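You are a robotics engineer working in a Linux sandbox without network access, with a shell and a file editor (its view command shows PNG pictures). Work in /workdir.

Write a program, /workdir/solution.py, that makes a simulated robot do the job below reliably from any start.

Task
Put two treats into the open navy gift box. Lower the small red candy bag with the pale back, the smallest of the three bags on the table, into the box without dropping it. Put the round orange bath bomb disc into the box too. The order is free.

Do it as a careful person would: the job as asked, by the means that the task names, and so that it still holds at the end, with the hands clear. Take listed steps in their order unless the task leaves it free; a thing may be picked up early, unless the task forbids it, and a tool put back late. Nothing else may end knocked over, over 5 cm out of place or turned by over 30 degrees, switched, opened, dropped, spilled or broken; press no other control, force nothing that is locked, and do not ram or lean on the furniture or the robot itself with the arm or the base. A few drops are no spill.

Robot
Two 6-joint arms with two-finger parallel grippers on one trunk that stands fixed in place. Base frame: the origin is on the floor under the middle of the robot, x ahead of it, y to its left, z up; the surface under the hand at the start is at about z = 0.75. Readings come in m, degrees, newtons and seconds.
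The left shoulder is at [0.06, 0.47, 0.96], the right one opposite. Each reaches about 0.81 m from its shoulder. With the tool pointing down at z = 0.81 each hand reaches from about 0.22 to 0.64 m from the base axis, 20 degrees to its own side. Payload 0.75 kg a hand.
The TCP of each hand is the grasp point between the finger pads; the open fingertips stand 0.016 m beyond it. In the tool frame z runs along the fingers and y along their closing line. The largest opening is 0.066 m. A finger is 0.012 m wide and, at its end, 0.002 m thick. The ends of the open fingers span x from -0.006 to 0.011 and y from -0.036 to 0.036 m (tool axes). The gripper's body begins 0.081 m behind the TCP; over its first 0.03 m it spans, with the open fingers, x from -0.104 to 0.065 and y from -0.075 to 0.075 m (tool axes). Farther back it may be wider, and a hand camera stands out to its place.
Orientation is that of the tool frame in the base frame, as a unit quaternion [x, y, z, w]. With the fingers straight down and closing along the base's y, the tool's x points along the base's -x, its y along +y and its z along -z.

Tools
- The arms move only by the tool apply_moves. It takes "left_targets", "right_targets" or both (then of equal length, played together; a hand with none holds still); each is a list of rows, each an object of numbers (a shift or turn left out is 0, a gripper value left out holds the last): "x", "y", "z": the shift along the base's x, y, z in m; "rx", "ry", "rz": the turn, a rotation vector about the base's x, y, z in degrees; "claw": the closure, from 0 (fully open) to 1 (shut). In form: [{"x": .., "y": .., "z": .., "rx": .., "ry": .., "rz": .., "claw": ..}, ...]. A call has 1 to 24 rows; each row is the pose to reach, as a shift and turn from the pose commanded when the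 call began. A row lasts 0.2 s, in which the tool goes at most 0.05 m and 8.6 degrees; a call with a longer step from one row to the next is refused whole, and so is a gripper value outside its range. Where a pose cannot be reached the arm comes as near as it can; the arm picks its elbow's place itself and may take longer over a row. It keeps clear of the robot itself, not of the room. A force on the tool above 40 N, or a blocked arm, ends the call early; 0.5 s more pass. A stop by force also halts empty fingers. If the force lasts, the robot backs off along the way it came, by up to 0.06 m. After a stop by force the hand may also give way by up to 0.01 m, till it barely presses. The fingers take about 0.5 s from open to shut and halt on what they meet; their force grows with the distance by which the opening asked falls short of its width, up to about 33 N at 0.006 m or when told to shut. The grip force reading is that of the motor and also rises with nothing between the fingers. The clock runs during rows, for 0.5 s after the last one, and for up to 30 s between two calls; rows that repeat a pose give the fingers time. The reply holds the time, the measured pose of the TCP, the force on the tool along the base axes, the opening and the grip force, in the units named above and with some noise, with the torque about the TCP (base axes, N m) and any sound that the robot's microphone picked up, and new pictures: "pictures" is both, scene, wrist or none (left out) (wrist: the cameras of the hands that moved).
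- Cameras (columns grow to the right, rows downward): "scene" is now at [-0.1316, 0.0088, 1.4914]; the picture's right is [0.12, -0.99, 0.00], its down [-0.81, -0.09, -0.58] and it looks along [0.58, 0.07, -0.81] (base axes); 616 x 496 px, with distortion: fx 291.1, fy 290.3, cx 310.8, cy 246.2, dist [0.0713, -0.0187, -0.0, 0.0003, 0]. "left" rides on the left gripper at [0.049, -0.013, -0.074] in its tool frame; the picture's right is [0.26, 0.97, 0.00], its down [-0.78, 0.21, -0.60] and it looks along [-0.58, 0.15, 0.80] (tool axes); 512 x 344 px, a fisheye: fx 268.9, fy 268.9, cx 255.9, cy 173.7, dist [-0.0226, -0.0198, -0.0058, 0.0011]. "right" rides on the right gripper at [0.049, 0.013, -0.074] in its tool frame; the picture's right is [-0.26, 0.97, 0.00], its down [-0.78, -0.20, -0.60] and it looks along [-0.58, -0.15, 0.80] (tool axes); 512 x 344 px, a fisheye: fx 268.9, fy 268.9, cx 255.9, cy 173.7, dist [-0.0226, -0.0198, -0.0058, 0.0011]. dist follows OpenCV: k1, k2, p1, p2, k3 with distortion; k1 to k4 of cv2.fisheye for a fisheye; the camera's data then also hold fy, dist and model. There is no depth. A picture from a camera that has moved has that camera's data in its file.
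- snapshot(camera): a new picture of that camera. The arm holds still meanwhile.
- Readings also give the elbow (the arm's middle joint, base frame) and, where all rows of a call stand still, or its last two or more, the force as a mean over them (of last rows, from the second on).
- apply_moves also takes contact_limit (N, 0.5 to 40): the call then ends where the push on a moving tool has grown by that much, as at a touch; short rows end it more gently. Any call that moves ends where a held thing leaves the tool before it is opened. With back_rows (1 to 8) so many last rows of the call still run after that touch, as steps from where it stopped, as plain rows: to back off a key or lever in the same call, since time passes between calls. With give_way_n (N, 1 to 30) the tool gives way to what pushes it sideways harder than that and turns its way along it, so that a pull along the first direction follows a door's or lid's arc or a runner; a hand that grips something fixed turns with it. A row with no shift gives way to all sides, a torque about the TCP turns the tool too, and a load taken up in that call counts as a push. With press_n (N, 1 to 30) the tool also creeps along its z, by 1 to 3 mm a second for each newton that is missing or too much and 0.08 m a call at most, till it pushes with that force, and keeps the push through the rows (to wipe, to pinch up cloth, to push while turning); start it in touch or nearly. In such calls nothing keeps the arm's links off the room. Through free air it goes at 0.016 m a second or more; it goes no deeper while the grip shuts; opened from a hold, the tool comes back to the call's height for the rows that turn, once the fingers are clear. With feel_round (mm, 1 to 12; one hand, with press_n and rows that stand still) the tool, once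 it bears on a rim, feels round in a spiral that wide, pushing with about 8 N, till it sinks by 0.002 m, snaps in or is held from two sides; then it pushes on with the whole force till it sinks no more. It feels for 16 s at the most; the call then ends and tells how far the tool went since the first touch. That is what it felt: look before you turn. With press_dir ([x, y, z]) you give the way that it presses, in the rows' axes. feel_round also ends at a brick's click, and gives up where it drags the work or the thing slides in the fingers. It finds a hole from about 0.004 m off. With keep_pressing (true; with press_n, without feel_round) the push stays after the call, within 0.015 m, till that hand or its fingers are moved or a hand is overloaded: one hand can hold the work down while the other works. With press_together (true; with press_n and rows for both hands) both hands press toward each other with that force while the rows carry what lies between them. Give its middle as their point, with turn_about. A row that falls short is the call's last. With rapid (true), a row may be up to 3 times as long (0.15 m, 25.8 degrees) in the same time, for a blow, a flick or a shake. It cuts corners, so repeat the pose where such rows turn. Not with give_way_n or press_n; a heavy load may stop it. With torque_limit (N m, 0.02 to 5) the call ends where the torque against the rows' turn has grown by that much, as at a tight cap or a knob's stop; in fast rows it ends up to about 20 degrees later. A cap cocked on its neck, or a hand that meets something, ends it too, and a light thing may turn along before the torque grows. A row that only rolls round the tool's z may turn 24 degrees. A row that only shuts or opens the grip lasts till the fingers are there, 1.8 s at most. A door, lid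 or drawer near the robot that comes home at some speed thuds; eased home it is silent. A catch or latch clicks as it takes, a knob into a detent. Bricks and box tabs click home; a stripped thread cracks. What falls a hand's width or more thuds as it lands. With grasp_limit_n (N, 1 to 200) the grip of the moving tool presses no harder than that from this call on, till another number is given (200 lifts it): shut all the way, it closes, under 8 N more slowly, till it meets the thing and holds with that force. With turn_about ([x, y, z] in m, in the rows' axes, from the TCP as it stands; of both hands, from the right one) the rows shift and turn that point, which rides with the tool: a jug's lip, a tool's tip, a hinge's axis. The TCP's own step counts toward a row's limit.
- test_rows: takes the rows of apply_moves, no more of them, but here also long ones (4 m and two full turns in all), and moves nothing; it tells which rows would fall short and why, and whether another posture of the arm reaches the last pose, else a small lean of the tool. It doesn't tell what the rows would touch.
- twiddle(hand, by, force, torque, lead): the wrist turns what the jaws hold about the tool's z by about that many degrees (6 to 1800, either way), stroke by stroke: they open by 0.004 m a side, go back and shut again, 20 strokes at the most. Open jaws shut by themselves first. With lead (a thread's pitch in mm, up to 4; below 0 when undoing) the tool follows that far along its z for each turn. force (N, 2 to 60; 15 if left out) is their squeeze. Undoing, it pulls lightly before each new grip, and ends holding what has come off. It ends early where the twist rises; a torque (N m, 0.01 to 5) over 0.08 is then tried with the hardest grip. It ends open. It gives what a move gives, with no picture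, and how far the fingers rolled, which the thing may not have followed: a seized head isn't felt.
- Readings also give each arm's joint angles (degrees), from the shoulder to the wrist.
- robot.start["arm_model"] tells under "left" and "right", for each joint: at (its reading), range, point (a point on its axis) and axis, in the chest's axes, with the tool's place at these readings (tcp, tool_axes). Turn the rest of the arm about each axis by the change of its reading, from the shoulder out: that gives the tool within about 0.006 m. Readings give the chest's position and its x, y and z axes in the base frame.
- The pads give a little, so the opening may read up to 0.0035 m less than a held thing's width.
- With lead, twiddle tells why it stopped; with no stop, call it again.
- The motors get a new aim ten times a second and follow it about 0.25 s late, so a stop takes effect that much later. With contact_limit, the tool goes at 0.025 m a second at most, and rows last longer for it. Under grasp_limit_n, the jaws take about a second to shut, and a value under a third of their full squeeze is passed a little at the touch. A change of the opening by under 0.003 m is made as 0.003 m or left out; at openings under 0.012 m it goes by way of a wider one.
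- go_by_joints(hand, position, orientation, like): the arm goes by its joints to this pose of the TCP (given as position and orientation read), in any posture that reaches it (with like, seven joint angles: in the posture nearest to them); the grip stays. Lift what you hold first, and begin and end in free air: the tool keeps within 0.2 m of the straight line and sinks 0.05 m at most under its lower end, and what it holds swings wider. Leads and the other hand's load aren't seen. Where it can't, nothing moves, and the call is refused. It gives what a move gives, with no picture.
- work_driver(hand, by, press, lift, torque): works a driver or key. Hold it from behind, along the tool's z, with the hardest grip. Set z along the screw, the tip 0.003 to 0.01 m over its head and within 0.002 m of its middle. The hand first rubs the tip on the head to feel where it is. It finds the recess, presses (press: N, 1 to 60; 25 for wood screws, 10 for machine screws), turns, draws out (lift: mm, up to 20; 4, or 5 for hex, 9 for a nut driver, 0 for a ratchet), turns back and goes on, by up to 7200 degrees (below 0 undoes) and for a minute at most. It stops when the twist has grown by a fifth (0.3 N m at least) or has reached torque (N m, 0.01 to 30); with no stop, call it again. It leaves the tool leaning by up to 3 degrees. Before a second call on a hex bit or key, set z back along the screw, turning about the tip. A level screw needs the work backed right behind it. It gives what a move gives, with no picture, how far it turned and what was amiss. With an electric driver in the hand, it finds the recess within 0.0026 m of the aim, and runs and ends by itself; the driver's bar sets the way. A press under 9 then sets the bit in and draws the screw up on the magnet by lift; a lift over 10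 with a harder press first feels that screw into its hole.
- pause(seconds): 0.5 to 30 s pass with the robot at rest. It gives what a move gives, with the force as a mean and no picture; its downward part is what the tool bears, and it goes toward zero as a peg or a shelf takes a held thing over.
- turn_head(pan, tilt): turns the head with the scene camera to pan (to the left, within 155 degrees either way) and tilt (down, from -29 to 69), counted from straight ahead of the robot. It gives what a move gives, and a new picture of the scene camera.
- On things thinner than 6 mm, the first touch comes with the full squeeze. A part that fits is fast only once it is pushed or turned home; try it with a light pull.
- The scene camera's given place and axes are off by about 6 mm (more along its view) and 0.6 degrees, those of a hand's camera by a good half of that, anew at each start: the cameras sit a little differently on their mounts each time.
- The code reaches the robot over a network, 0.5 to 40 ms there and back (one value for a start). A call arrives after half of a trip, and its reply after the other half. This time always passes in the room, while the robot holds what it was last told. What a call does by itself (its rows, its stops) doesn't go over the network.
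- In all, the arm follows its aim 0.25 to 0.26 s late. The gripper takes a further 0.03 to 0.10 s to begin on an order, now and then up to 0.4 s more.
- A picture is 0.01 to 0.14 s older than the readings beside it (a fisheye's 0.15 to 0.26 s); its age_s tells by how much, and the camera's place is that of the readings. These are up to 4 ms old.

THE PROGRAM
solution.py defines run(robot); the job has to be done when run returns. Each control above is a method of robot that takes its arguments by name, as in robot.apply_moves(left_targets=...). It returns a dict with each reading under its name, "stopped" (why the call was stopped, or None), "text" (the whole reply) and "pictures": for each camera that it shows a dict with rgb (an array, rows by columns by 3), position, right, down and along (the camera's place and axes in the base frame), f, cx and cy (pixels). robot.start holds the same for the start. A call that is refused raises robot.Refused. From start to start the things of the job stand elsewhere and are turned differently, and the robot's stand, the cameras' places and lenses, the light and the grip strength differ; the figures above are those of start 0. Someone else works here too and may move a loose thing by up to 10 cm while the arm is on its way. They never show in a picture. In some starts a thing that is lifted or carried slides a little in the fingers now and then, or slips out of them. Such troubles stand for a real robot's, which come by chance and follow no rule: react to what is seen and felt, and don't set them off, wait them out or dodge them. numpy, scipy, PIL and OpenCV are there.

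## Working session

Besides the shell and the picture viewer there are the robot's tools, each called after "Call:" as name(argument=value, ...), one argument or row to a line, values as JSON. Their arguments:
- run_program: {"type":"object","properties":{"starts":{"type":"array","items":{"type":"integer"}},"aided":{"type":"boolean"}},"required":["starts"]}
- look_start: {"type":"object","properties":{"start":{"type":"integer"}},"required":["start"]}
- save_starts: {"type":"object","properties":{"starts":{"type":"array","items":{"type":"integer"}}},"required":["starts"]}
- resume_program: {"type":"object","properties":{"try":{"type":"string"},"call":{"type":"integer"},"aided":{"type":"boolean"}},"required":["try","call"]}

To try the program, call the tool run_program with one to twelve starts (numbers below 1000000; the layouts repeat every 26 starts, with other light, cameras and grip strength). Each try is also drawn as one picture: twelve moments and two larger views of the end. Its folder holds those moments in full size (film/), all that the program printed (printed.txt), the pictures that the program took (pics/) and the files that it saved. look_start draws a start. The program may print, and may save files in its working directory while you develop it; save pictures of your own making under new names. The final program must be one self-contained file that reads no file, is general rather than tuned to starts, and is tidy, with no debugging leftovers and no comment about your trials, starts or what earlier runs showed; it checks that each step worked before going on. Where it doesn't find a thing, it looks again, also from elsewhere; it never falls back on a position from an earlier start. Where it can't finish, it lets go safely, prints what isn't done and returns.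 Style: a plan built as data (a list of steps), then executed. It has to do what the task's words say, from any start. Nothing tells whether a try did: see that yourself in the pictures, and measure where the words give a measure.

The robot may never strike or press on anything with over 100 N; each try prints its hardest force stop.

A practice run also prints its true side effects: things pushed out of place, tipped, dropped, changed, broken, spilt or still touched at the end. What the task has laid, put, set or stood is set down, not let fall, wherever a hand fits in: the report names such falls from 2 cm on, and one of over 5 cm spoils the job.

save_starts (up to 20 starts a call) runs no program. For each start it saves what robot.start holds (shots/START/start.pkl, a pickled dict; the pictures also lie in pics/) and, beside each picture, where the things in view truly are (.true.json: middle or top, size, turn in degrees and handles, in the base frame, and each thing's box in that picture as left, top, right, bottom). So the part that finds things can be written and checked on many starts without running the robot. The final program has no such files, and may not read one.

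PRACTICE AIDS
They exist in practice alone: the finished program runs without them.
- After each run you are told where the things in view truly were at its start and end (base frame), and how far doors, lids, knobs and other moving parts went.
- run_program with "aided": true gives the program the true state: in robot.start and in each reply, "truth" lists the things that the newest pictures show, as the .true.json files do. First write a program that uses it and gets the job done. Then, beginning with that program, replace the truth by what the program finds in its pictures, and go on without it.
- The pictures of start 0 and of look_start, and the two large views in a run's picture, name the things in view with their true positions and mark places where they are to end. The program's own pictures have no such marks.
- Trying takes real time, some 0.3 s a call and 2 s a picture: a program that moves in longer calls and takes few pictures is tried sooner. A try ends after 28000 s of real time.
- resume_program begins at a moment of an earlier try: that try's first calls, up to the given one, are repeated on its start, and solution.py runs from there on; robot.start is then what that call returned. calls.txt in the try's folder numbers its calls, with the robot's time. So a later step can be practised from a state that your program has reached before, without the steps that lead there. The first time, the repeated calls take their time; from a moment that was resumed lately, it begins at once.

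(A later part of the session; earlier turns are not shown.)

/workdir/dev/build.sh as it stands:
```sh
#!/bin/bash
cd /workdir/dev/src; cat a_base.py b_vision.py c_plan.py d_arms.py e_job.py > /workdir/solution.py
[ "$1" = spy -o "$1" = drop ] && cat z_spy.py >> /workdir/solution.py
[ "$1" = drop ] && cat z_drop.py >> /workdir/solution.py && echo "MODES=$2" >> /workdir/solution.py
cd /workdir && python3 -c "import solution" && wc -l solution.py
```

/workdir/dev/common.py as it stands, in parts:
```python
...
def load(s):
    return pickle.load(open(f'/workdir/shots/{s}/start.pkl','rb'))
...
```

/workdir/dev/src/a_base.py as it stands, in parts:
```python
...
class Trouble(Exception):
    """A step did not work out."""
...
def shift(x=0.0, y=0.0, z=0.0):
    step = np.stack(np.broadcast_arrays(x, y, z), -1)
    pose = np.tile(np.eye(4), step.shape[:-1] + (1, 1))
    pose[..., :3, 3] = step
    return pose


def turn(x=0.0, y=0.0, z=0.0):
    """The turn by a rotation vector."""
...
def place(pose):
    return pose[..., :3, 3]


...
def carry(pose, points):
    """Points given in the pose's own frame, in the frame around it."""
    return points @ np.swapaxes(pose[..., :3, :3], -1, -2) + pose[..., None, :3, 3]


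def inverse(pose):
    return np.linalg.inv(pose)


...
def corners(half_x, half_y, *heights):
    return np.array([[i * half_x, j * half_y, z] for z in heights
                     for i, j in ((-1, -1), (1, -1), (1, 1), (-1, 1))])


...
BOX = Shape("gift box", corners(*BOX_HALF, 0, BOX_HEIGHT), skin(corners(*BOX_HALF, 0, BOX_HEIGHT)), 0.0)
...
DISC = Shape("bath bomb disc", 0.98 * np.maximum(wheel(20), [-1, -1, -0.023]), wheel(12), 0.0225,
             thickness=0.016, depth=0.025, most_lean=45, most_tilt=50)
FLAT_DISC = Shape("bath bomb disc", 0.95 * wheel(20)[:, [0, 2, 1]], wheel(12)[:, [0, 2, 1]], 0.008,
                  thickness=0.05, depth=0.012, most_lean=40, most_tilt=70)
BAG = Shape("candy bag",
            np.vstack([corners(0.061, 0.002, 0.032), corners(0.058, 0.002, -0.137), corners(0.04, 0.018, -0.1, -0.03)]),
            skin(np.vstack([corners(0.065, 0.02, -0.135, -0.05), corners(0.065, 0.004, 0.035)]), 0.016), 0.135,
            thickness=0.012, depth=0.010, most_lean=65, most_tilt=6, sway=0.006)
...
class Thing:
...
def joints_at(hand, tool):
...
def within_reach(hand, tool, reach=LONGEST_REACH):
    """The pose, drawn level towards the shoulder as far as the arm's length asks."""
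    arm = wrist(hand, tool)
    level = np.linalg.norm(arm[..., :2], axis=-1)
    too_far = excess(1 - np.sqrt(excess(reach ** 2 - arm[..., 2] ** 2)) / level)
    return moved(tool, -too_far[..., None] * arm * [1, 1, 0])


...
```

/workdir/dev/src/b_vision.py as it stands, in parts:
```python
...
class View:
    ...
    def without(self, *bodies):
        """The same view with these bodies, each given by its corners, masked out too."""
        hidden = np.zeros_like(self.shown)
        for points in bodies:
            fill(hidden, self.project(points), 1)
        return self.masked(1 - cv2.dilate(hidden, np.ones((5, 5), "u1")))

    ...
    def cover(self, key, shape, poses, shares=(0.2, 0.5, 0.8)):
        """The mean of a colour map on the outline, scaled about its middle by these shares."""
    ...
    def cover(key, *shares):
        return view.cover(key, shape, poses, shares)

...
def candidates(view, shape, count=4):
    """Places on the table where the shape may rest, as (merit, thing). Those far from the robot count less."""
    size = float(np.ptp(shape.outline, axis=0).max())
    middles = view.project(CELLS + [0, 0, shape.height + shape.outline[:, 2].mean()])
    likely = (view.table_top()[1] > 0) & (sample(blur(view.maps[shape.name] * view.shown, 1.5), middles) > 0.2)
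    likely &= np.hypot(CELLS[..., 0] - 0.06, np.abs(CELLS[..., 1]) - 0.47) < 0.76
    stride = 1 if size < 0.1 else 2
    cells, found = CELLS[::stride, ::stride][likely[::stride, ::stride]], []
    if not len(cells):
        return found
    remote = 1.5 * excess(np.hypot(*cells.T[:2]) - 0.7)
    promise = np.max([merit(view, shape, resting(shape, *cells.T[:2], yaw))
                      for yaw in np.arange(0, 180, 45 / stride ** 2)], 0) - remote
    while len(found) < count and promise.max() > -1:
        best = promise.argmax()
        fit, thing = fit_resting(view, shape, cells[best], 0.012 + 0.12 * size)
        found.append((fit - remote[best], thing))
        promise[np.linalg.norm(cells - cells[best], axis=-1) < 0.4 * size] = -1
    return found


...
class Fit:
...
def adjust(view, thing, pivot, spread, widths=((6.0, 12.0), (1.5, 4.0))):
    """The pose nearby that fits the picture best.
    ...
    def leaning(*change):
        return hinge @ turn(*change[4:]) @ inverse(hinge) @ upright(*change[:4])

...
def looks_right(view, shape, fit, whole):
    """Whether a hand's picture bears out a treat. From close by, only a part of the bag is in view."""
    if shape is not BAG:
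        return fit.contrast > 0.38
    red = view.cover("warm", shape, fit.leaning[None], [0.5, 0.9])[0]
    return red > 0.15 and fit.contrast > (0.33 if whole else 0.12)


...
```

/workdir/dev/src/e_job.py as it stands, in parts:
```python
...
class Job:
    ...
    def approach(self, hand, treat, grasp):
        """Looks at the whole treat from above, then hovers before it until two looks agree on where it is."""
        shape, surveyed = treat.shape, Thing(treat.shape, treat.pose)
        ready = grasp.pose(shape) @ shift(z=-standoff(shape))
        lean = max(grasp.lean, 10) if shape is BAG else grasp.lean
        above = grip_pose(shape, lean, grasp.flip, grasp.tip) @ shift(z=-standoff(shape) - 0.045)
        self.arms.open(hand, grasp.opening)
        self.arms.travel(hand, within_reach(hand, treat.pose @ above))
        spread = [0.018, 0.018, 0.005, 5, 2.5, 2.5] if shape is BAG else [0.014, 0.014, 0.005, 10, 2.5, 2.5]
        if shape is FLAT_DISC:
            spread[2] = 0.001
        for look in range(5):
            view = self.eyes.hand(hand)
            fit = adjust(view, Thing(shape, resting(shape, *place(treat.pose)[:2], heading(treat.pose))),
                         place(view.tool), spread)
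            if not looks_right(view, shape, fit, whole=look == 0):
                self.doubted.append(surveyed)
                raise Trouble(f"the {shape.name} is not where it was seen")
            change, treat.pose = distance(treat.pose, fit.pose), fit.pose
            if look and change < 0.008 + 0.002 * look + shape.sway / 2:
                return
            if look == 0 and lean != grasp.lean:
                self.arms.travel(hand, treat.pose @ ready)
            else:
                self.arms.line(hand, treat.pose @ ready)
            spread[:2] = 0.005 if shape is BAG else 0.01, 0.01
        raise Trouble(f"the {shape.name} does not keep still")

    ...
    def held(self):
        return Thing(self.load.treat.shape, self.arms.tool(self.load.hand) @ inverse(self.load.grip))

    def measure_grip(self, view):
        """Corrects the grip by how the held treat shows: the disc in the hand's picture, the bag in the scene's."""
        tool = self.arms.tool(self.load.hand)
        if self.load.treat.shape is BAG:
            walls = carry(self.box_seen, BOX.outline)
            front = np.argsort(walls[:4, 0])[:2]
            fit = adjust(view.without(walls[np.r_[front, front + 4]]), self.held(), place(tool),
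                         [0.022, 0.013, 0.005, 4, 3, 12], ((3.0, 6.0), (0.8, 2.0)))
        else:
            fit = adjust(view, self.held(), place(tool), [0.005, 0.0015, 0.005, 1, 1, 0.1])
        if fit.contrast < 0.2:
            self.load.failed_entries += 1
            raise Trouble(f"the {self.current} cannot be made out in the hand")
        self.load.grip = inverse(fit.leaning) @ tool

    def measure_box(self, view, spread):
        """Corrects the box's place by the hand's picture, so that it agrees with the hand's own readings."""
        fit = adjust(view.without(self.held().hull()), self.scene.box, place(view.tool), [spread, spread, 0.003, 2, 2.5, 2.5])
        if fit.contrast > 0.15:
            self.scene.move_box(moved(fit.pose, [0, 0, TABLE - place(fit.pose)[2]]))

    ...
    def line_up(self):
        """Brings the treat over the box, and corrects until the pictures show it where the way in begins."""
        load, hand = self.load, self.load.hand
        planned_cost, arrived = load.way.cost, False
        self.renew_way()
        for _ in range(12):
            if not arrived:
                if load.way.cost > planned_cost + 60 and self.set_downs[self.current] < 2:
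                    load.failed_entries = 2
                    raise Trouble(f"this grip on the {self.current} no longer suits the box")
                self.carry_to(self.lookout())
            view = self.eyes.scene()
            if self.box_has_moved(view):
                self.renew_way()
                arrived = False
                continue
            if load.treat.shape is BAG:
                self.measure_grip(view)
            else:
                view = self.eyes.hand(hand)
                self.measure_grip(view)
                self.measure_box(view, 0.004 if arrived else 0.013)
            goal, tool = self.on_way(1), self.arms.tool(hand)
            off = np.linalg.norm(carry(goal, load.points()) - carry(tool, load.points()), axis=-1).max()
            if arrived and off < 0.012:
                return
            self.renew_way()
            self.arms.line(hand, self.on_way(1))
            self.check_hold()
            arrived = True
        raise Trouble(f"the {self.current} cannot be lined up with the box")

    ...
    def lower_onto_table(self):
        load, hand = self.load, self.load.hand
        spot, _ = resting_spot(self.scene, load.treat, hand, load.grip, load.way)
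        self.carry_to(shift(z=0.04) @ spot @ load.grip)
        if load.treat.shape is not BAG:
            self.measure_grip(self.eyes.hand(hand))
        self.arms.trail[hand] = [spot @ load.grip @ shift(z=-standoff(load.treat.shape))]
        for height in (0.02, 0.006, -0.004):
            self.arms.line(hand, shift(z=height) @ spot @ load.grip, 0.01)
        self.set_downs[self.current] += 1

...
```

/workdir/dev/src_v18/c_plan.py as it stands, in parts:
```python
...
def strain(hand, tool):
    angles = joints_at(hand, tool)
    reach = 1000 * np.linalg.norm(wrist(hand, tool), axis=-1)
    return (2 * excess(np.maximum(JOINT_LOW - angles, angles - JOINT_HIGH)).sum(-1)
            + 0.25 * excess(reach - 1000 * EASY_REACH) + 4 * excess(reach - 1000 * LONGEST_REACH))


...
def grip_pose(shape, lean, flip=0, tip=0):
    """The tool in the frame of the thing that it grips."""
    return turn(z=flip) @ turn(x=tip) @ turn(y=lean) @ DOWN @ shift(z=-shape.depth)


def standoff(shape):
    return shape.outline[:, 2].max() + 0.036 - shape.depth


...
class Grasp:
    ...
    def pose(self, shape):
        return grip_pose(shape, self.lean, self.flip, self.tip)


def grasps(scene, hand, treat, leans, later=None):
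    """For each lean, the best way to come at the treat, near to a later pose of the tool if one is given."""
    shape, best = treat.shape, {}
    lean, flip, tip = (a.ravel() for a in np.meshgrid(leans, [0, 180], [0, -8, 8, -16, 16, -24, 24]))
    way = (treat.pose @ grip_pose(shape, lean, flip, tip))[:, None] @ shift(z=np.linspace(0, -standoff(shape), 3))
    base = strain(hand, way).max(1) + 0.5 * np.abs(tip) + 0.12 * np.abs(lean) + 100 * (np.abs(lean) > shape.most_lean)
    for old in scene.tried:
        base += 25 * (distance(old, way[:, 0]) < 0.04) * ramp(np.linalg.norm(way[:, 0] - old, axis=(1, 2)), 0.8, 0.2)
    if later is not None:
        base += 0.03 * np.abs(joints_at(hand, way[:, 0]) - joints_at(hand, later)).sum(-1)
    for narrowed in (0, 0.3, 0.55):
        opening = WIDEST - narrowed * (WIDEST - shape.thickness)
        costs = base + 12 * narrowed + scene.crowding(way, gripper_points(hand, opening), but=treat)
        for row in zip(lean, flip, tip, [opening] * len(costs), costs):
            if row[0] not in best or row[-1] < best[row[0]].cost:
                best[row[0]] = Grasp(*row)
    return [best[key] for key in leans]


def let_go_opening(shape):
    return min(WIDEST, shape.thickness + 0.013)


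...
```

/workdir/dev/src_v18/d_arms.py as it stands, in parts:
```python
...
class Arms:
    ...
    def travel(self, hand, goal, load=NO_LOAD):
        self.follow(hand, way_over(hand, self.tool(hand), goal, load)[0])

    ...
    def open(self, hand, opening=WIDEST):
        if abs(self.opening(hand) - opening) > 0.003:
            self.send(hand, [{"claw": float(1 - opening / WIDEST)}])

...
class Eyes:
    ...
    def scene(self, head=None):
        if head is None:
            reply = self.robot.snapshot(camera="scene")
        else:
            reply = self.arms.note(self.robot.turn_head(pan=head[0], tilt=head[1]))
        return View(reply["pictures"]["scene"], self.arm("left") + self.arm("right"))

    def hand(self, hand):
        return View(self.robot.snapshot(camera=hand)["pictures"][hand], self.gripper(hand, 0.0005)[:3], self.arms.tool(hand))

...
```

```bash
cd /workdir/dev/src; python3 - <<'EOF'
import re
def sub(f,a,b):
    s=open(f).read(); assert s.count(a)==1,(f,a,s.count(a)); open(f,'w').write(s.replace(a,b))
# flat disc
sub('c_plan.py','''    shape, best = treat.shape, {}
    lean, flip, tip = (a.ravel() for a in np.meshgrid(leans, [0, 180], [0, -8, 8, -16, 16, -24, 24]))
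''','''    shape, best = treat.shape, {}
    flips, tips, narrowings = (0, 180), (0, -8, 8, -16, 16, -24, 24), (0, 0.3, 0.55)
    if shape is FLAT_DISC:
        flips, tips, narrowings = range(0, 360, 30), (0,), (0,)
    lean, flip, tip = (a.ravel() for a in np.meshgrid(leans, flips, tips))
''')
sub('c_plan.py','for narrowed in (0, 0.3, 0.55):','for narrowed in narrowings:')
sub('c_plan.py','''def let_go_opening(shape):''','''def first_look(hand, treat, grasp):
    """A pose well above the treat from which the hand's camera shows all of it: the bag from one side, not edge on."""
    lean, tips = (max(grasp.lean, 18), np.array([-24, 24])) if treat.shape is BAG else (grasp.lean, [grasp.tip])
    poses = treat.pose @ grip_pose(treat.shape, lean, grasp.flip, tips) @ shift(z=-standoff(treat.shape) - 0.045)
    return within_reach(hand, poses[np.argmin(strain(hand, poses) + 0.05 * np.abs(joints_at(hand, poses)[:, 3]))])


def let_go_opening(shape):''')
sub('e_job.py','''        lean = max(grasp.lean, 10) if shape is BAG else grasp.lean
        above = grip_pose(shape, lean, grasp.flip, grasp.tip) @ shift(z=-standoff(shape) - 0.045)
        self.arms.open(hand, grasp.opening)
        self.arms.travel(hand, within_reach(hand, treat.pose @ above))
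''','''        self.arms.open(hand, grasp.opening)
        self.arms.travel(hand, first_look(hand, treat, grasp))
''')
sub('e_job.py','''            if look == 0 and lean != grasp.lean:''','''            if look == 0 and shape is BAG:''')
sub('e_job.py','''spread[:2] = 0.005 if shape is BAG else 0.01, 0.01''','''spread[:2] = 0.003 if shape is BAG else 0.01, 0.01''')
sub('b_vision.py','''    """Whether a hand's picture bears out a treat. From close by, only a part of the bag is in view."""
    if shape is not BAG:
        return fit.contrast > 0.38
    red = view.cover("warm", shape, fit.leaning[None], [0.5, 0.9])[0]
    return red > 0.15 and fit.contrast > (0.33 if whole else 0.12)
''','''    """Whether a hand's picture bears out a treat. From close by, only the red top of the bag is in view."""
    if shape is not BAG:
        return fit.contrast > 0.38
    if whole:
        return fit.contrast > 0.3
    return fit.contrast > 0.12 and view.cover("warm", shape, fit.leaning[None], [0.5, 0.9])[0] > 0.15
''')
sub('b_vision.py','''        found.append((fit - remote[best], thing))
''','''        if shape.name == DISC.name:
            fit -= 0.8 * view.cover("dark", shape, thing.pose[None], (1.6, 2.1, 2.6))[0]
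        found.append((fit - remote[best], thing))
''')
s=open('e_job.py').read()
a=s.index('    def measure_grip(self'); b=s.index('    def measure_box(self')
s=s[:a]+'''    def measure_disc(self, view):
        """Corrects the grip by how the held disc shows in the hand's picture."""
        self.accept_grip(adjust(view, self.held(), place(view.tool), [0.005, 0.0015, 0.005, 1, 1, 0.1]))

    def measure_bag(self, view):
        """Corrects the grip by how the held bag shows in the scene's picture.

        The bag can swing and slide between the fingers, but stays in their plane."""
        tool, grip = self.arms.tool(self.load.hand), self.load.grip
        in_plane = shift(grip[0, 3], 0, grip[2, 3]) @ turn(y=np.degrees(np.arctan2(grip[0, 2], grip[2, 2])))
        walls = carry(self.box_seen, BOX.outline)
        front = np.argsort(walls[:4, 0])[:2]
        others = [place(other.pose) + corners(0.03, 0.03, -0.02, 0.03) for other in self.scene.others(self.load.treat)]
        self.accept_grip(adjust(view.without(walls[np.r_[front, front + 4]], *others),
                                Thing(BAG, tool @ inverse(in_plane)), place(tool),
                                [0.022, 0.013, 0.005, 4, 3, 12], ((3.0, 6.0), (0.8, 2.0))))

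    def accept_grip(self, fit):
        if fit.contrast < 0.17:
            self.load.failed_entries += 1
            raise Trouble(f"the {self.current} cannot be made out in the hand")
        self.load.grip = inverse(fit.leaning) @ self.arms.tool(self.load.hand)

'''+s[b:]
open('e_job.py','w').write(s)
sub('e_job.py','''            if load.treat.shape is BAG:
                self.measure_grip(view)
            else:
                view = self.eyes.hand(hand)
                self.measure_grip(view)
''','''            if load.treat.shape is BAG:
                self.measure_bag(view)
            else:
                view = self.eyes.hand(hand)
                self.measure_disc(view)
''')
sub('e_job.py','self.measure_grip(self.eyes.hand(hand))','self.measure_disc(self.eyes.hand(hand))')
sub('e_job.py','''        for _ in range(12):
            if not arrived:''','''        for attempt in range(12):
            if not arrived:''')
sub('e_job.py','if arrived and off < 0.012:','if arrived and off < 0.011 + 0.001 * attempt:')
EOF
cd /workdir; dev/build.sh spy
```

```text
1439 solution.py
```

Call:
run_program(
  starts=[34,39,41,72,82,85,90,96,97,99,101,102],
  aided=true,
)

```text
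start 34: the program ran to its end; ended at 127 s after 83 calls; force stops 0; side effects: none; picture: runs/020_start34/film.png
truly, at the start (base frame, m): candy bag middle [0.344, 0.231, 0.835], turned 98.0 degrees; navy gift box middle [0.423, -0.016, 0.816], turned 102.0 degrees; bath bomb disc middle [0.343, -0.213, 0.773], turned -79.0 degrees; bath bomb box flap middle [0.506, 0.122, 0.803], turned to 0.0 degrees (shut 0.0, open 150.0); black bath bomb box middle [0.531, -0.002, 0.804], turned 101.0 degrees
truly, at the end (base frame, m): candy bag middle [0.454, -0.013, 0.839], turned 99.0 degrees; navy gift box middle [0.423, -0.016, 0.816], turned 102.0 degrees; boo stamp middle [0.335, -0.56, 0.786], turned 100.0 degrees; treat tub middle [0.375, 0.605, 0.785], turned 90.0 degrees; ink pad lid middle [0.312, -0.46, 0.753], turned to 180.0 degrees (shut 0.0, open 180.0); ink pad middle [0.384, -0.46, 0.757], turned 90.0 degrees; pumpkin lamp middle [0.375, -0.7, 0.824], turned 90.0 degrees; pouch of crispy chocolates middle [0.55, 0.465, 0.845], turned 78.0 degrees; candy jar lid middle [0.55, 0.65, 0.862], turned 90.0 degrees; wooden gift tag middle [0.445, -0.565, 0.752], turned 84.0 degrees; candy corn plush toy middle [0.695, -0.54, 0.843]; candy jar middle [0.55, 0.65, 0.807], turned 90.0 degrees
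truly, parts that move: bath bomb box flap turns from 0 (shut) to 150 (open) degrees: 0 at the start, 0 to 0 on the way, 0 at the end; ink pad lid turns from 0 (shut) to 180 (open) degrees: 180 at the start, 180 to 180 on the way, 180 at the end
The bath bomb disc is in the box.
The candy bag is in the box.

start 39: the program ran to its end; ended at 122 s after 82 calls; force stops 0; side effects: none; picture: runs/020_start39/film.png
truly, at the start (base frame, m): candy bag middle [0.359, 0.38, 0.835], turned -19.0 degrees; navy gift box middle [0.43, 0.034, 0.816], turned 102.0 degrees; bath bomb disc middle [0.419, -0.117, 0.773], turned -104.0 degrees; black bath bomb box middle [0.538, 0.048, 0.804], turned 101.0 degrees; bath bomb box flap middle [0.513, 0.172, 0.803], turned to 0.0 degrees (shut 0.0, open 150.0)
truly, at the end (base frame, m): candy bag middle [0.457, 0.037, 0.839], turned -80.0 degrees; navy gift box middle [0.427, 0.03, 0.816], turned 103.0 degrees; boo stamp middle [0.335, -0.51, 0.786], turned 100.0 degrees; pumpkin lamp middle [0.375, -0.65, 0.824], turned 90.0 degrees; ink pad lid middle [0.312, -0.41, 0.753], turned to 180.0 degrees (shut 0.0, open 180.0); treat tub middle [0.375, 0.655, 0.785], turned 90.0 degrees; ink pad middle [0.384, -0.41, 0.757], turned 90.0 degrees; pouch of crispy chocolates middle [0.55, 0.515, 0.845], turned 78.0 degrees; wooden gift tag middle [0.445, -0.515, 0.752], turned 84.0 degrees; candy jar lid middle [0.55, 0.7, 0.862], turned 90.0 degrees; candy corn plush toy middle [0.695, -0.489, 0.843]
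truly, parts that move: bath bomb box flap turns from 0 (shut) to 150 (open) degrees: 0 at the start, 0 to 0 on the way, 0 at the end; ink pad lid turns from 0 (shut) to 180 (open) degrees: 180 at the start, 180 to 180 on the way, 180 at the end
The bath bomb disc is in the box.
The candy bag is in the box.

start 41: the program ran to its end; ended at 125 s after 83 calls; force stops 1, the hardest at 40 N; side effects: none; picture: runs/020_start41/film.png
truly, at the start (base frame, m): candy bag middle [0.329, 0.317, 0.835], turned 57.0 degrees; navy gift box middle [0.455, 0.034, 0.816], turned 102.0 degrees; bath bomb disc middle [0.378, -0.147, 0.773], turned 50.0 degrees; bath bomb box flap middle [0.538, 0.172, 0.803], turned to 0.0 degrees (shut 0.0, open 150.0); black bath bomb box middle [0.563, 0.048, 0.804], turned 101.0 degrees
truly, at the end (base frame, m): candy bag middle [0.497, 0.037, 0.839], turned 104.0 degrees; navy gift box middle [0.451, 0.03, 0.816], turned 103.0 degrees; boo stamp middle [0.335, -0.51, 0.786], turned 100.0 degrees; pumpkin lamp middle [0.375, -0.65, 0.824], turned 90.0 degrees; ink pad lid middle [0.312, -0.41, 0.753], turned to 180.0 degrees (shut 0.0, open 180.0); ink pad middle [0.384, -0.41, 0.757], turned 90.0 degrees; treat tub middle [0.375, 0.655, 0.785], turned 90.0 degrees; wooden gift tag middle [0.445, -0.515, 0.752], turned 84.0 degrees; pouch of crispy chocolates middle [0.55, 0.515, 0.845], turned 78.0 degrees; candy corn plush toy middle [0.695, -0.489, 0.843]; candy jar lid middle [0.55, 0.7, 0.862], turned 90.0 degrees
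truly, parts that move: bath bomb box flap turns from 0 (shut) to 150 (open) degrees: 0 at the start, 0 to 0 on the way, 0 at the end; ink pad lid turns from 0 (shut) to 180 (open) degrees: 180 at the start, 180 to 180 on the way, 180 at the end
The bath bomb disc is in the box.
The candy bag is in the box.

start 72: the program ran to its end; ended at 175 s after 104 calls; force stops 0; side effects: none; picture: runs/020_start72/film.png
truly, at the start (base frame, m): candy bag middle [0.383, 0.217, 0.835], turned 74.0 degrees; navy gift box middle [0.544, 0.028, 0.816], turned 102.0 degrees; bath bomb disc middle [0.414, -0.187, 0.773], turned 67.0 degrees; bath bomb box flap middle [0.627, 0.166, 0.803], turned to 0.0 degrees (shut 0.0, open 150.0); black bath bomb box middle [0.652, 0.042, 0.804], turned 101.0 degrees
truly, at the end (base frame, m): candy bag middle [0.58, 0.042, 0.839], turned 105.0 degrees; navy gift box middle [0.542, 0.037, 0.816], turned 104.0 degrees; boo stamp middle [0.385, -0.56, 0.786], turned 100.0 degrees; treat tub middle [0.425, 0.605, 0.785], turned 90.0 degrees; ink pad lid middle [0.362, -0.46, 0.753], turned to 180.0 degrees (shut 0.0, open 180.0); ink pad middle [0.434, -0.46, 0.757], turned 90.0 degrees; pumpkin lamp middle [0.425, -0.7, 0.824], turned 90.0 degrees; pouch of crispy chocolates middle [0.6, 0.465, 0.845], turned 78.0 degrees; wooden gift tag middle [0.495, -0.565, 0.752], turned 84.0 degrees; candy jar lid middle [0.6, 0.65, 0.862], turned 90.0 degrees
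truly, parts that move: bath bomb box flap turns from 0 (shut) to 150 (open) degrees: 0 at the start, 0 to 0 on the way, 0 at the end; ink pad lid turns from 0 (shut) to 180 (open) degrees: 180 at the start, 180 to 180 on the way, 180 at the end
The bath bomb disc is in the box.
The candy bag is in the box.

start 82: the program ran to its end; ended at 175 s after 109 calls; force stops 0; side effects: none; picture: runs/020_start82/film.png
truly, at the start (base frame, m): candy bag middle [0.332, 0.296, 0.835], turned 49.0 degrees; navy gift box middle [0.464, 0.084, 0.816], turned 102.0 degrees; bath bomb disc middle [0.448, -0.139, 0.773], turned -157.0 degrees; bath bomb box flap middle [0.577, 0.206, 0.803], turned to 0.0 degrees (shut 0.0, open 150.0); pouch of crispy chocolates middle [0.55, 0.465, 0.845], turned 78.0 degrees; black bath bomb box middle [0.602, 0.082, 0.804], turned 101.0 degrees; pouch of peanut butter cups middle [0.695, 0.375, 0.847], turned 68.0 degrees
truly, at the end (base frame, m): candy bag middle [0.419, 0.164, 0.839], turned 103.0 degrees; navy gift box middle [0.448, 0.169, 0.816], turned 102.0 degrees; bath bomb disc middle [0.463, 0.174, 0.777], turned -77.0 degrees; boo stamp middle [0.335, -0.56, 0.786], turned 100.0 degrees; treat tub middle [0.375, 0.605, 0.785], turned 90.0 degrees; ink pad lid middle [0.312, -0.46, 0.753], turned to 180.0 degrees (shut 0.0, open 180.0); ink pad middle [0.384, -0.46, 0.757], turned 90.0 degrees; pumpkin lamp middle [0.375, -0.7, 0.824], turned 90.0 degrees; pouch of crispy chocolates middle [0.55, 0.465, 0.845], turned 78.0 degrees; candy jar lid middle [0.55, 0.65, 0.862], turned 90.0 degrees; wooden gift tag middle [0.445, -0.565, 0.752], turned 84.0 degrees; candy corn plush toy middle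 [0.695, -0.54, 0.843]; candy jar middle [0.55, 0.65, 0.807], turned 90.0 degrees
truly, parts that move: bath bomb box flap turns from 0 (shut) to 150 (open) degrees: 0 at the start, 0 to 0 on the way, 0 at the end; ink pad lid turns from 0 (shut) to 180 (open) degrees: 180 at the start, 180 to 180 on the way, 180 at the end
The bath bomb disc is in the box.
The candy bag is in the box.

start 85: the program ran to its end; ended at 157 s after 95 calls; force stops 1, the hardest at 40 N; side effects: none; picture: runs/020_start85/film.png
truly, at the start (base frame, m): candy bag middle [0.495, 0.263, 0.835], turned -136.0 degrees; navy gift box middle [0.494, -0.061, 0.816], turned 102.0 degrees; bath bomb disc middle [0.381, -0.207, 0.773], turned -108.0 degrees; candy jar lid middle [0.55, 0.65, 0.862], turned 90.0 degrees; treat tub middle [0.375, 0.605, 0.785], turned 90.0 degrees; kitchen scale middle [0.415, 0.775, 0.759], turned 90.0 degrees; candy jar middle [0.55, 0.65, 0.807], turned 90.0 degrees; kitchen scale tare button middle [0.501, 0.83, 0.769], slid to -0.0 (shut 0.0, open 0.002); pouch of crispy chocolates middle [0.55, 0.465, 0.845], turned 78.0 degrees; wrapped peanut butter cup middle [0.635, 0.785, 0.762], turned 170.0 degrees; wrapped peanut butter cup middle [0.647, 0.75, 0.762], turned -150.0 degrees; tumbler lid middle [0.715, 0.565, 0.92], turned 100.0 degrees; black bath bomb box middle [0.602, -0.047, 0.804], turned 101.0 degrees; candy bowl middle [0.67, 0.775, 0.781], turned 90.0 degrees
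truly, at the end (base frame, m): candy bag middle [0.522, -0.058, 0.839], turned -82.0 degrees; navy gift box middle [0.492, -0.062, 0.816], turned 101.0 degrees; boo stamp middle [0.335, -0.56, 0.786], turned 100.0 degrees; treat tub middle [0.375, 0.605, 0.785], turned 90.0 degrees; ink pad lid middle [0.312, -0.46, 0.753], turned to 180.0 degrees (shut 0.0, open 180.0); ink pad middle [0.384, -0.46, 0.757], turned 90.0 degrees; pumpkin lamp middle [0.375, -0.7, 0.824], turned 90.0 degrees; pouch of crispy chocolates middle [0.55, 0.465, 0.845], turned 78.0 degrees; candy jar lid middle [0.55, 0.65, 0.862], turned 90.0 degrees; wooden gift tag middle [0.445, -0.565, 0.752], turned 84.0 degrees; candy corn plush toy middle [0.695, -0.539, 0.843]; candy jar middle [0.55, 0.65, 0.807], turned 90.0 degrees; kitchen scale middle [0.415, 0.775, 0.759], turned 90.0 degrees
truly, parts that move: kitchen scale tare button slides from 0 (shut) to 2 (open) mm: -0 at the start, -0 to -0 on the way, -0 at the end; ink pad lid turns from 0 (shut) to 180 (open) degrees: 180 at the start, 180 to 180 on the way, 180 at the end; bath bomb box flap turns from 0 (shut) to 150 (open) degrees: 0 at the start, 0 to 0 on the way, 0 at the end
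Setback: the candy bag is not where it was seen
The bath bomb disc is in the box.
The candy bag is in the box.

start 90: the program ran to its end; ended at 128 s after 86 calls; force stops 0; side effects: none; picture: runs/020_start90/film.png
truly, at the start (base frame, m): candy bag middle [0.42, 0.25, 0.835], turned 99.0 degrees; navy gift box middle [0.391, -0.016, 0.816], turned 102.0 degrees; bath bomb disc middle [0.332, -0.174, 0.773], turned -99.0 degrees; bath bomb box flap middle [0.473, 0.122, 0.803], turned to 0.0 degrees (shut 0.0, open 150.0); black bath bomb box middle [0.498, -0.002, 0.804], turned 101.0 degrees; pouch of crispy chocolates middle [0.55, 0.465, 0.845], turned 78.0 degrees
truly, at the end (base frame, m): candy bag middle [0.429, -0.013, 0.839], turned 102.0 degrees; navy gift box middle [0.39, -0.017, 0.816], turned 102.0 degrees; bath bomb disc middle [0.366, -0.054, 0.777], turned 11.0 degrees; boo stamp middle [0.335, -0.56, 0.786], turned 100.0 degrees; treat tub middle [0.375, 0.605, 0.785], turned 90.0 degrees; ink pad lid middle [0.312, -0.46, 0.753], turned to 180.0 degrees (shut 0.0, open 180.0); ink pad middle [0.384, -0.46, 0.757], turned 90.0 degrees; pumpkin lamp middle [0.375, -0.7, 0.824], turned 90.0 degrees; pouch of crispy chocolates middle [0.55, 0.465, 0.845], turned 78.0 degrees; candy jar lid middle [0.55, 0.65, 0.862], turned 90.0 degrees; wooden gift tag middle [0.445, -0.565, 0.752], turned 84.0 degrees; candy corn plush toy middle [0.695, -0.54, 0.843]; candy jar middle [0.55, 0.65, 0.807], turned 90.0 degrees
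truly, parts that move: bath bomb box flap turns from 0 (shut) to 150 (open) degrees: 0 at the start, 0 to 0 on the way, 0 at the end; ink pad lid turns from 0 (shut) to 180 (open) degrees: 180 at the start, 180 to 180 on the way, 180 at the end
The bath bomb disc is in the box.
The candy bag is in the box.

start 96: the program ran to its end; ended at 140 s after 84 calls; force stops 0; side effects: none; picture: runs/020_start96/film.png
truly, at the start (base frame, m): candy bag middle [0.568, 0.294, 0.835], turned 172.0 degrees; navy gift box middle [0.588, 0.034, 0.816], turned 102.0 degrees; bath bomb disc middle [0.411, -0.134, 0.773], turned -78.0 degrees; treat tub middle [0.375, 0.655, 0.785], turned 90.0 degrees; candy jar lid middle [0.55, 0.7, 0.862], turned 90.0 degrees; kitchen scale middle [0.415, 0.825, 0.759], turned 90.0 degrees; candy jar middle [0.55, 0.7, 0.807], turned 90.0 degrees; kitchen scale tare button middle [0.501, 0.88, 0.769], slid to -0.0 (shut 0.0, open 0.002); pouch of crispy chocolates middle [0.55, 0.515, 0.845], turned 78.0 degrees
truly, at the end (base frame, m): candy bag middle [0.631, 0.039, 0.839], turned 102.0 degrees; navy gift box middle [0.585, 0.034, 0.816], turned 101.0 degrees; boo stamp middle [0.335, -0.51, 0.786], turned 100.0 degrees; pumpkin lamp middle [0.375, -0.65, 0.824], turned 90.0 degrees; ink pad lid middle [0.312, -0.41, 0.753], turned to 180.0 degrees (shut 0.0, open 180.0); treat tub middle [0.375, 0.655, 0.785], turned 90.0 degrees; ink pad middle [0.384, -0.41, 0.757], turned 90.0 degrees; pouch of crispy chocolates middle [0.55, 0.515, 0.845], turned 78.0 degrees; wooden gift tag middle [0.445, -0.515, 0.752], turned 84.0 degrees; candy jar lid middle [0.55, 0.7, 0.862], turned 90.0 degrees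; candy corn plush toy middle [0.695, -0.489, 0.843]
truly, parts that move: kitchen scale tare button slides from 0 (shut) to 2 (open) mm: -0 at the start, -0 to -0 on the way, -0 at the end; ink pad lid turns from 0 (shut) to 180 (open) degrees: 180 at the start, 180 to 180 on the way, 180 at the end; bath bomb box flap turns from 0 (shut) to 150 (open) degrees: 0 at the start, 0 to 0 on the way, 0 at the end
The bath bomb disc is in the box.
The candy bag is in the box.

start 97: the program ran to its end; ended at 135 s after 85 calls; force stops 0; side effects: none; picture: runs/020_start97/film.png
truly, at the start (base frame, m): candy bag middle [0.48, 0.294, 0.835], turned 119.0 degrees; navy gift box middle [0.544, -0.004, 0.816], turned 102.0 degrees; bath bomb disc middle [0.405, -0.264, 0.773], turned 7.0 degrees; bath bomb box flap middle [0.627, 0.134, 0.803], turned to 0.0 degrees (shut 0.0, open 150.0)
truly, at the end (base frame, m): candy bag middle [0.504, -0.019, 0.839], turned 102.0 degrees; navy gift box middle [0.541, -0.011, 0.816], turned 102.0 degrees; treat tub middle [0.425, 0.555, 0.785], turned 90.0 degrees; ink pad lid middle [0.362, -0.51, 0.753], turned to 180.0 degrees (shut 0.0, open 180.0); boo stamp middle [0.385, -0.61, 0.786], turned 100.0 degrees; ink pad middle [0.434, -0.51, 0.757], turned 90.0 degrees; candy jar lid middle [0.6, 0.6, 0.862], turned 90.0 degrees; pumpkin lamp middle [0.425, -0.75, 0.824], turned 90.0 degrees; pouch of crispy chocolates middle [0.6, 0.415, 0.845], turned 78.0 degrees; wooden gift tag middle [0.495, -0.615, 0.752], turned 84.0 degrees; kitchen scale middle [0.465, 0.725, 0.759], turned 90.0 degrees
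truly, parts that move: bath bomb box flap turns from 0 (shut) to 150 (open) degrees: 0 at the start, 0 to 0 on the way, 0 at the end; ink pad lid turns from 0 (shut) to 180 (open) degrees: 180 at the start, 180 to 180 on the way, 180 at the end
The bath bomb disc is in the box.
The candy bag is in the box.

start 99: the program ran to its end; ended at 131 s after 87 calls; force stops 0; side effects: none; picture: runs/020_start99/film.png
truly, at the start (base frame, m): candy bag middle [0.412, 0.257, 0.835], turned -8.0 degrees; navy gift box middle [0.401, -0.066, 0.816], turned 102.0 degrees; bath bomb disc middle [0.331, -0.348, 0.773], turned 91.0 degrees; bath bomb box flap middle [0.483, 0.072, 0.803], turned to 0.0 degrees (shut 0.0, open 150.0); black bath bomb box middle [0.508, -0.052, 0.804], turned 101.0 degrees
truly, at the end (base frame, m): candy bag middle [0.374, -0.073, 0.839], turned -76.0 degrees; navy gift box middle [0.401, -0.066, 0.816], turned 102.0 degrees; treat tub middle [0.375, 0.555, 0.785], turned 90.0 degrees; boo stamp middle [0.335, -0.61, 0.786], turned 100.0 degrees; ink pad lid middle [0.312, -0.51, 0.753], turned to 180.0 degrees (shut 0.0, open 180.0); ink pad middle [0.384, -0.51, 0.757], turned 90.0 degrees; candy jar lid middle [0.55, 0.6, 0.862], turned 90.0 degrees; pouch of crispy chocolates middle [0.55, 0.415, 0.845], turned 78.0 degrees; pumpkin lamp middle [0.375, -0.75, 0.824], turned 90.0 degrees; wooden gift tag middle [0.445, -0.615, 0.752], turned 84.0 degrees; candy jar middle [0.55, 0.6, 0.807], turned 90.0 degrees; kitchen scale middle [0.415, 0.725, 0.759], turned 90.0 degrees; candy corn plush toy middle [0.695, -0.589, 0.843]
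truly, parts that move: bath bomb box flap turns from 0 (shut) to 150 (open) degrees: 0 at the start, 0 to 0 on the way, 0 at the end; ink pad lid turns from 0 (shut) to 180 (open) degrees: 180 at the start, 180 to 180 on the way, 180 at the end
The bath bomb disc is in the box.
The candy bag is in the box.

start 101: the program ran to its end; ended at 135 s after 95 calls; force stops 0; side effects: none; picture: runs/020_start101/film.png
truly, at the start (base frame, m): candy bag middle [0.5, 0.232, 0.835], turned 62.0 degrees; navy gift box middle [0.494, -0.072, 0.816], turned 102.0 degrees; bath bomb disc middle [0.496, -0.223, 0.773], turned -17.0 degrees; candy jar lid middle [0.55, 0.65, 0.862], turned 90.0 degrees; treat tub middle [0.375, 0.605, 0.785], turned 90.0 degrees; kitchen scale middle [0.415, 0.775, 0.759], turned 90.0 degrees; candy jar middle [0.55, 0.65, 0.807], turned 90.0 degrees; kitchen scale tare button middle [0.501, 0.83, 0.769], slid to -0.0 (shut 0.0, open 0.002); pouch of crispy chocolates middle [0.55, 0.465, 0.845], turned 78.0 degrees; tumbler lid middle [0.715, 0.565, 0.92], turned 100.0 degrees; wrapped peanut butter cup middle [0.635, 0.785, 0.762], turned 170.0 degrees; wrapped peanut butter cup middle [0.647, 0.75, 0.762], turned -150.0 degrees; black bath bomb box middle [0.602, -0.058, 0.804], turned 101.0 degrees; candy bowl middle [0.67, 0.775, 0.781], turned 90.0 degrees; wrapped peanut butter cup middle [0.667, 0.779, 0.762], turned 90.0 degrees; wrapped peanut butter cup middle [0.659, 0.809, 0.762], turned 130.0 degrees
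truly, at the end (base frame, m): candy bag middle [0.477, -0.088, 0.839], turned 105.0 degrees; navy gift box middle [0.492, -0.073, 0.816], turned 102.0 degrees; boo stamp middle [0.335, -0.56, 0.786], turned 100.0 degrees; treat tub middle [0.375, 0.605, 0.785], turned 90.0 degrees; ink pad lid middle [0.312, -0.46, 0.753], turned to 180.0 degrees (shut 0.0, open 180.0); ink pad middle [0.384, -0.46, 0.757], turned 90.0 degrees; pumpkin lamp middle [0.375, -0.7, 0.824], turned 90.0 degrees; pouch of crispy chocolates middle [0.55, 0.465, 0.845], turned 78.0 degrees; candy jar lid middle [0.55, 0.65, 0.862], turned 90.0 degrees; wooden gift tag middle [0.445, -0.565, 0.752], turned 84.0 degrees; candy corn plush toy middle [0.695, -0.539, 0.843]; candy jar middle [0.55, 0.65, 0.807], turned 90.0 degrees
truly, parts that move: kitchen scale tare button slides from 0 (shut) to 2 (open) mm: -0 at the start, -0 to -0 on the way, -0 at the end; bath bomb box flap turns from 0 (shut) to 150 (open) degrees: 0 at the start, 0 to 0 on the way, 0 at the end; ink pad lid turns from 0 (shut) to 180 (open) degrees: 180 at the start, 180 to 180 on the way, 180 at the end
The bath bomb disc is in the box.
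The candy bag is in the box.

start 102: the program ran to its end; ended at 127 s after 81 calls; force stops 0; side effects: none; picture: runs/020_start102/film.png
truly, at the start (base frame, m): candy bag middle [0.45, 0.336, 0.835], turned -105.0 degrees; navy gift box middle [0.462, 0.034, 0.816], turned 102.0 degrees; bath bomb disc middle [0.338, -0.107, 0.773], turned 41.0 degrees; pouch of crispy chocolates middle [0.55, 0.515, 0.845], turned 78.0 degrees; black bath bomb box middle [0.57, 0.048, 0.804], turned 101.0 degrees; pouch of peanut butter cups middle [0.694, 0.425, 0.847], turned 68.0 degrees
truly, at the end (base frame, m): candy bag middle [0.5, 0.042, 0.839], turned -77.0 degrees; navy gift box middle [0.46, 0.035, 0.816], turned 103.0 degrees; boo stamp middle [0.335, -0.51, 0.786], turned 100.0 degrees; pumpkin lamp middle [0.375, -0.65, 0.824], turned 90.0 degrees; ink pad lid middle [0.312, -0.41, 0.753], turned to 180.0 degrees (shut 0.0, open 180.0); ink pad middle [0.384, -0.41, 0.757], turned 90.0 degrees; treat tub middle [0.375, 0.655, 0.785], turned 90.0 degrees; wooden gift tag middle [0.445, -0.515, 0.752], turned 84.0 degrees; pouch of crispy chocolates middle [0.55, 0.515, 0.845], turned 78.0 degrees; candy corn plush toy middle [0.695, -0.489, 0.843]; candy jar lid middle [0.55, 0.7, 0.862], turned 90.0 degrees
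truly, parts that move: ink pad lid turns from 0 (shut) to 180 (open) degrees: 180 at the start, 180 to 180 on the way, 180 at the end; bath bomb box flap turns from 0 (shut) to 150 (open) degrees: 0 at the start, 0 to 0 on the way, 0 at the end
The bath bomb disc is in the box.
The candy bag is in the box.
```

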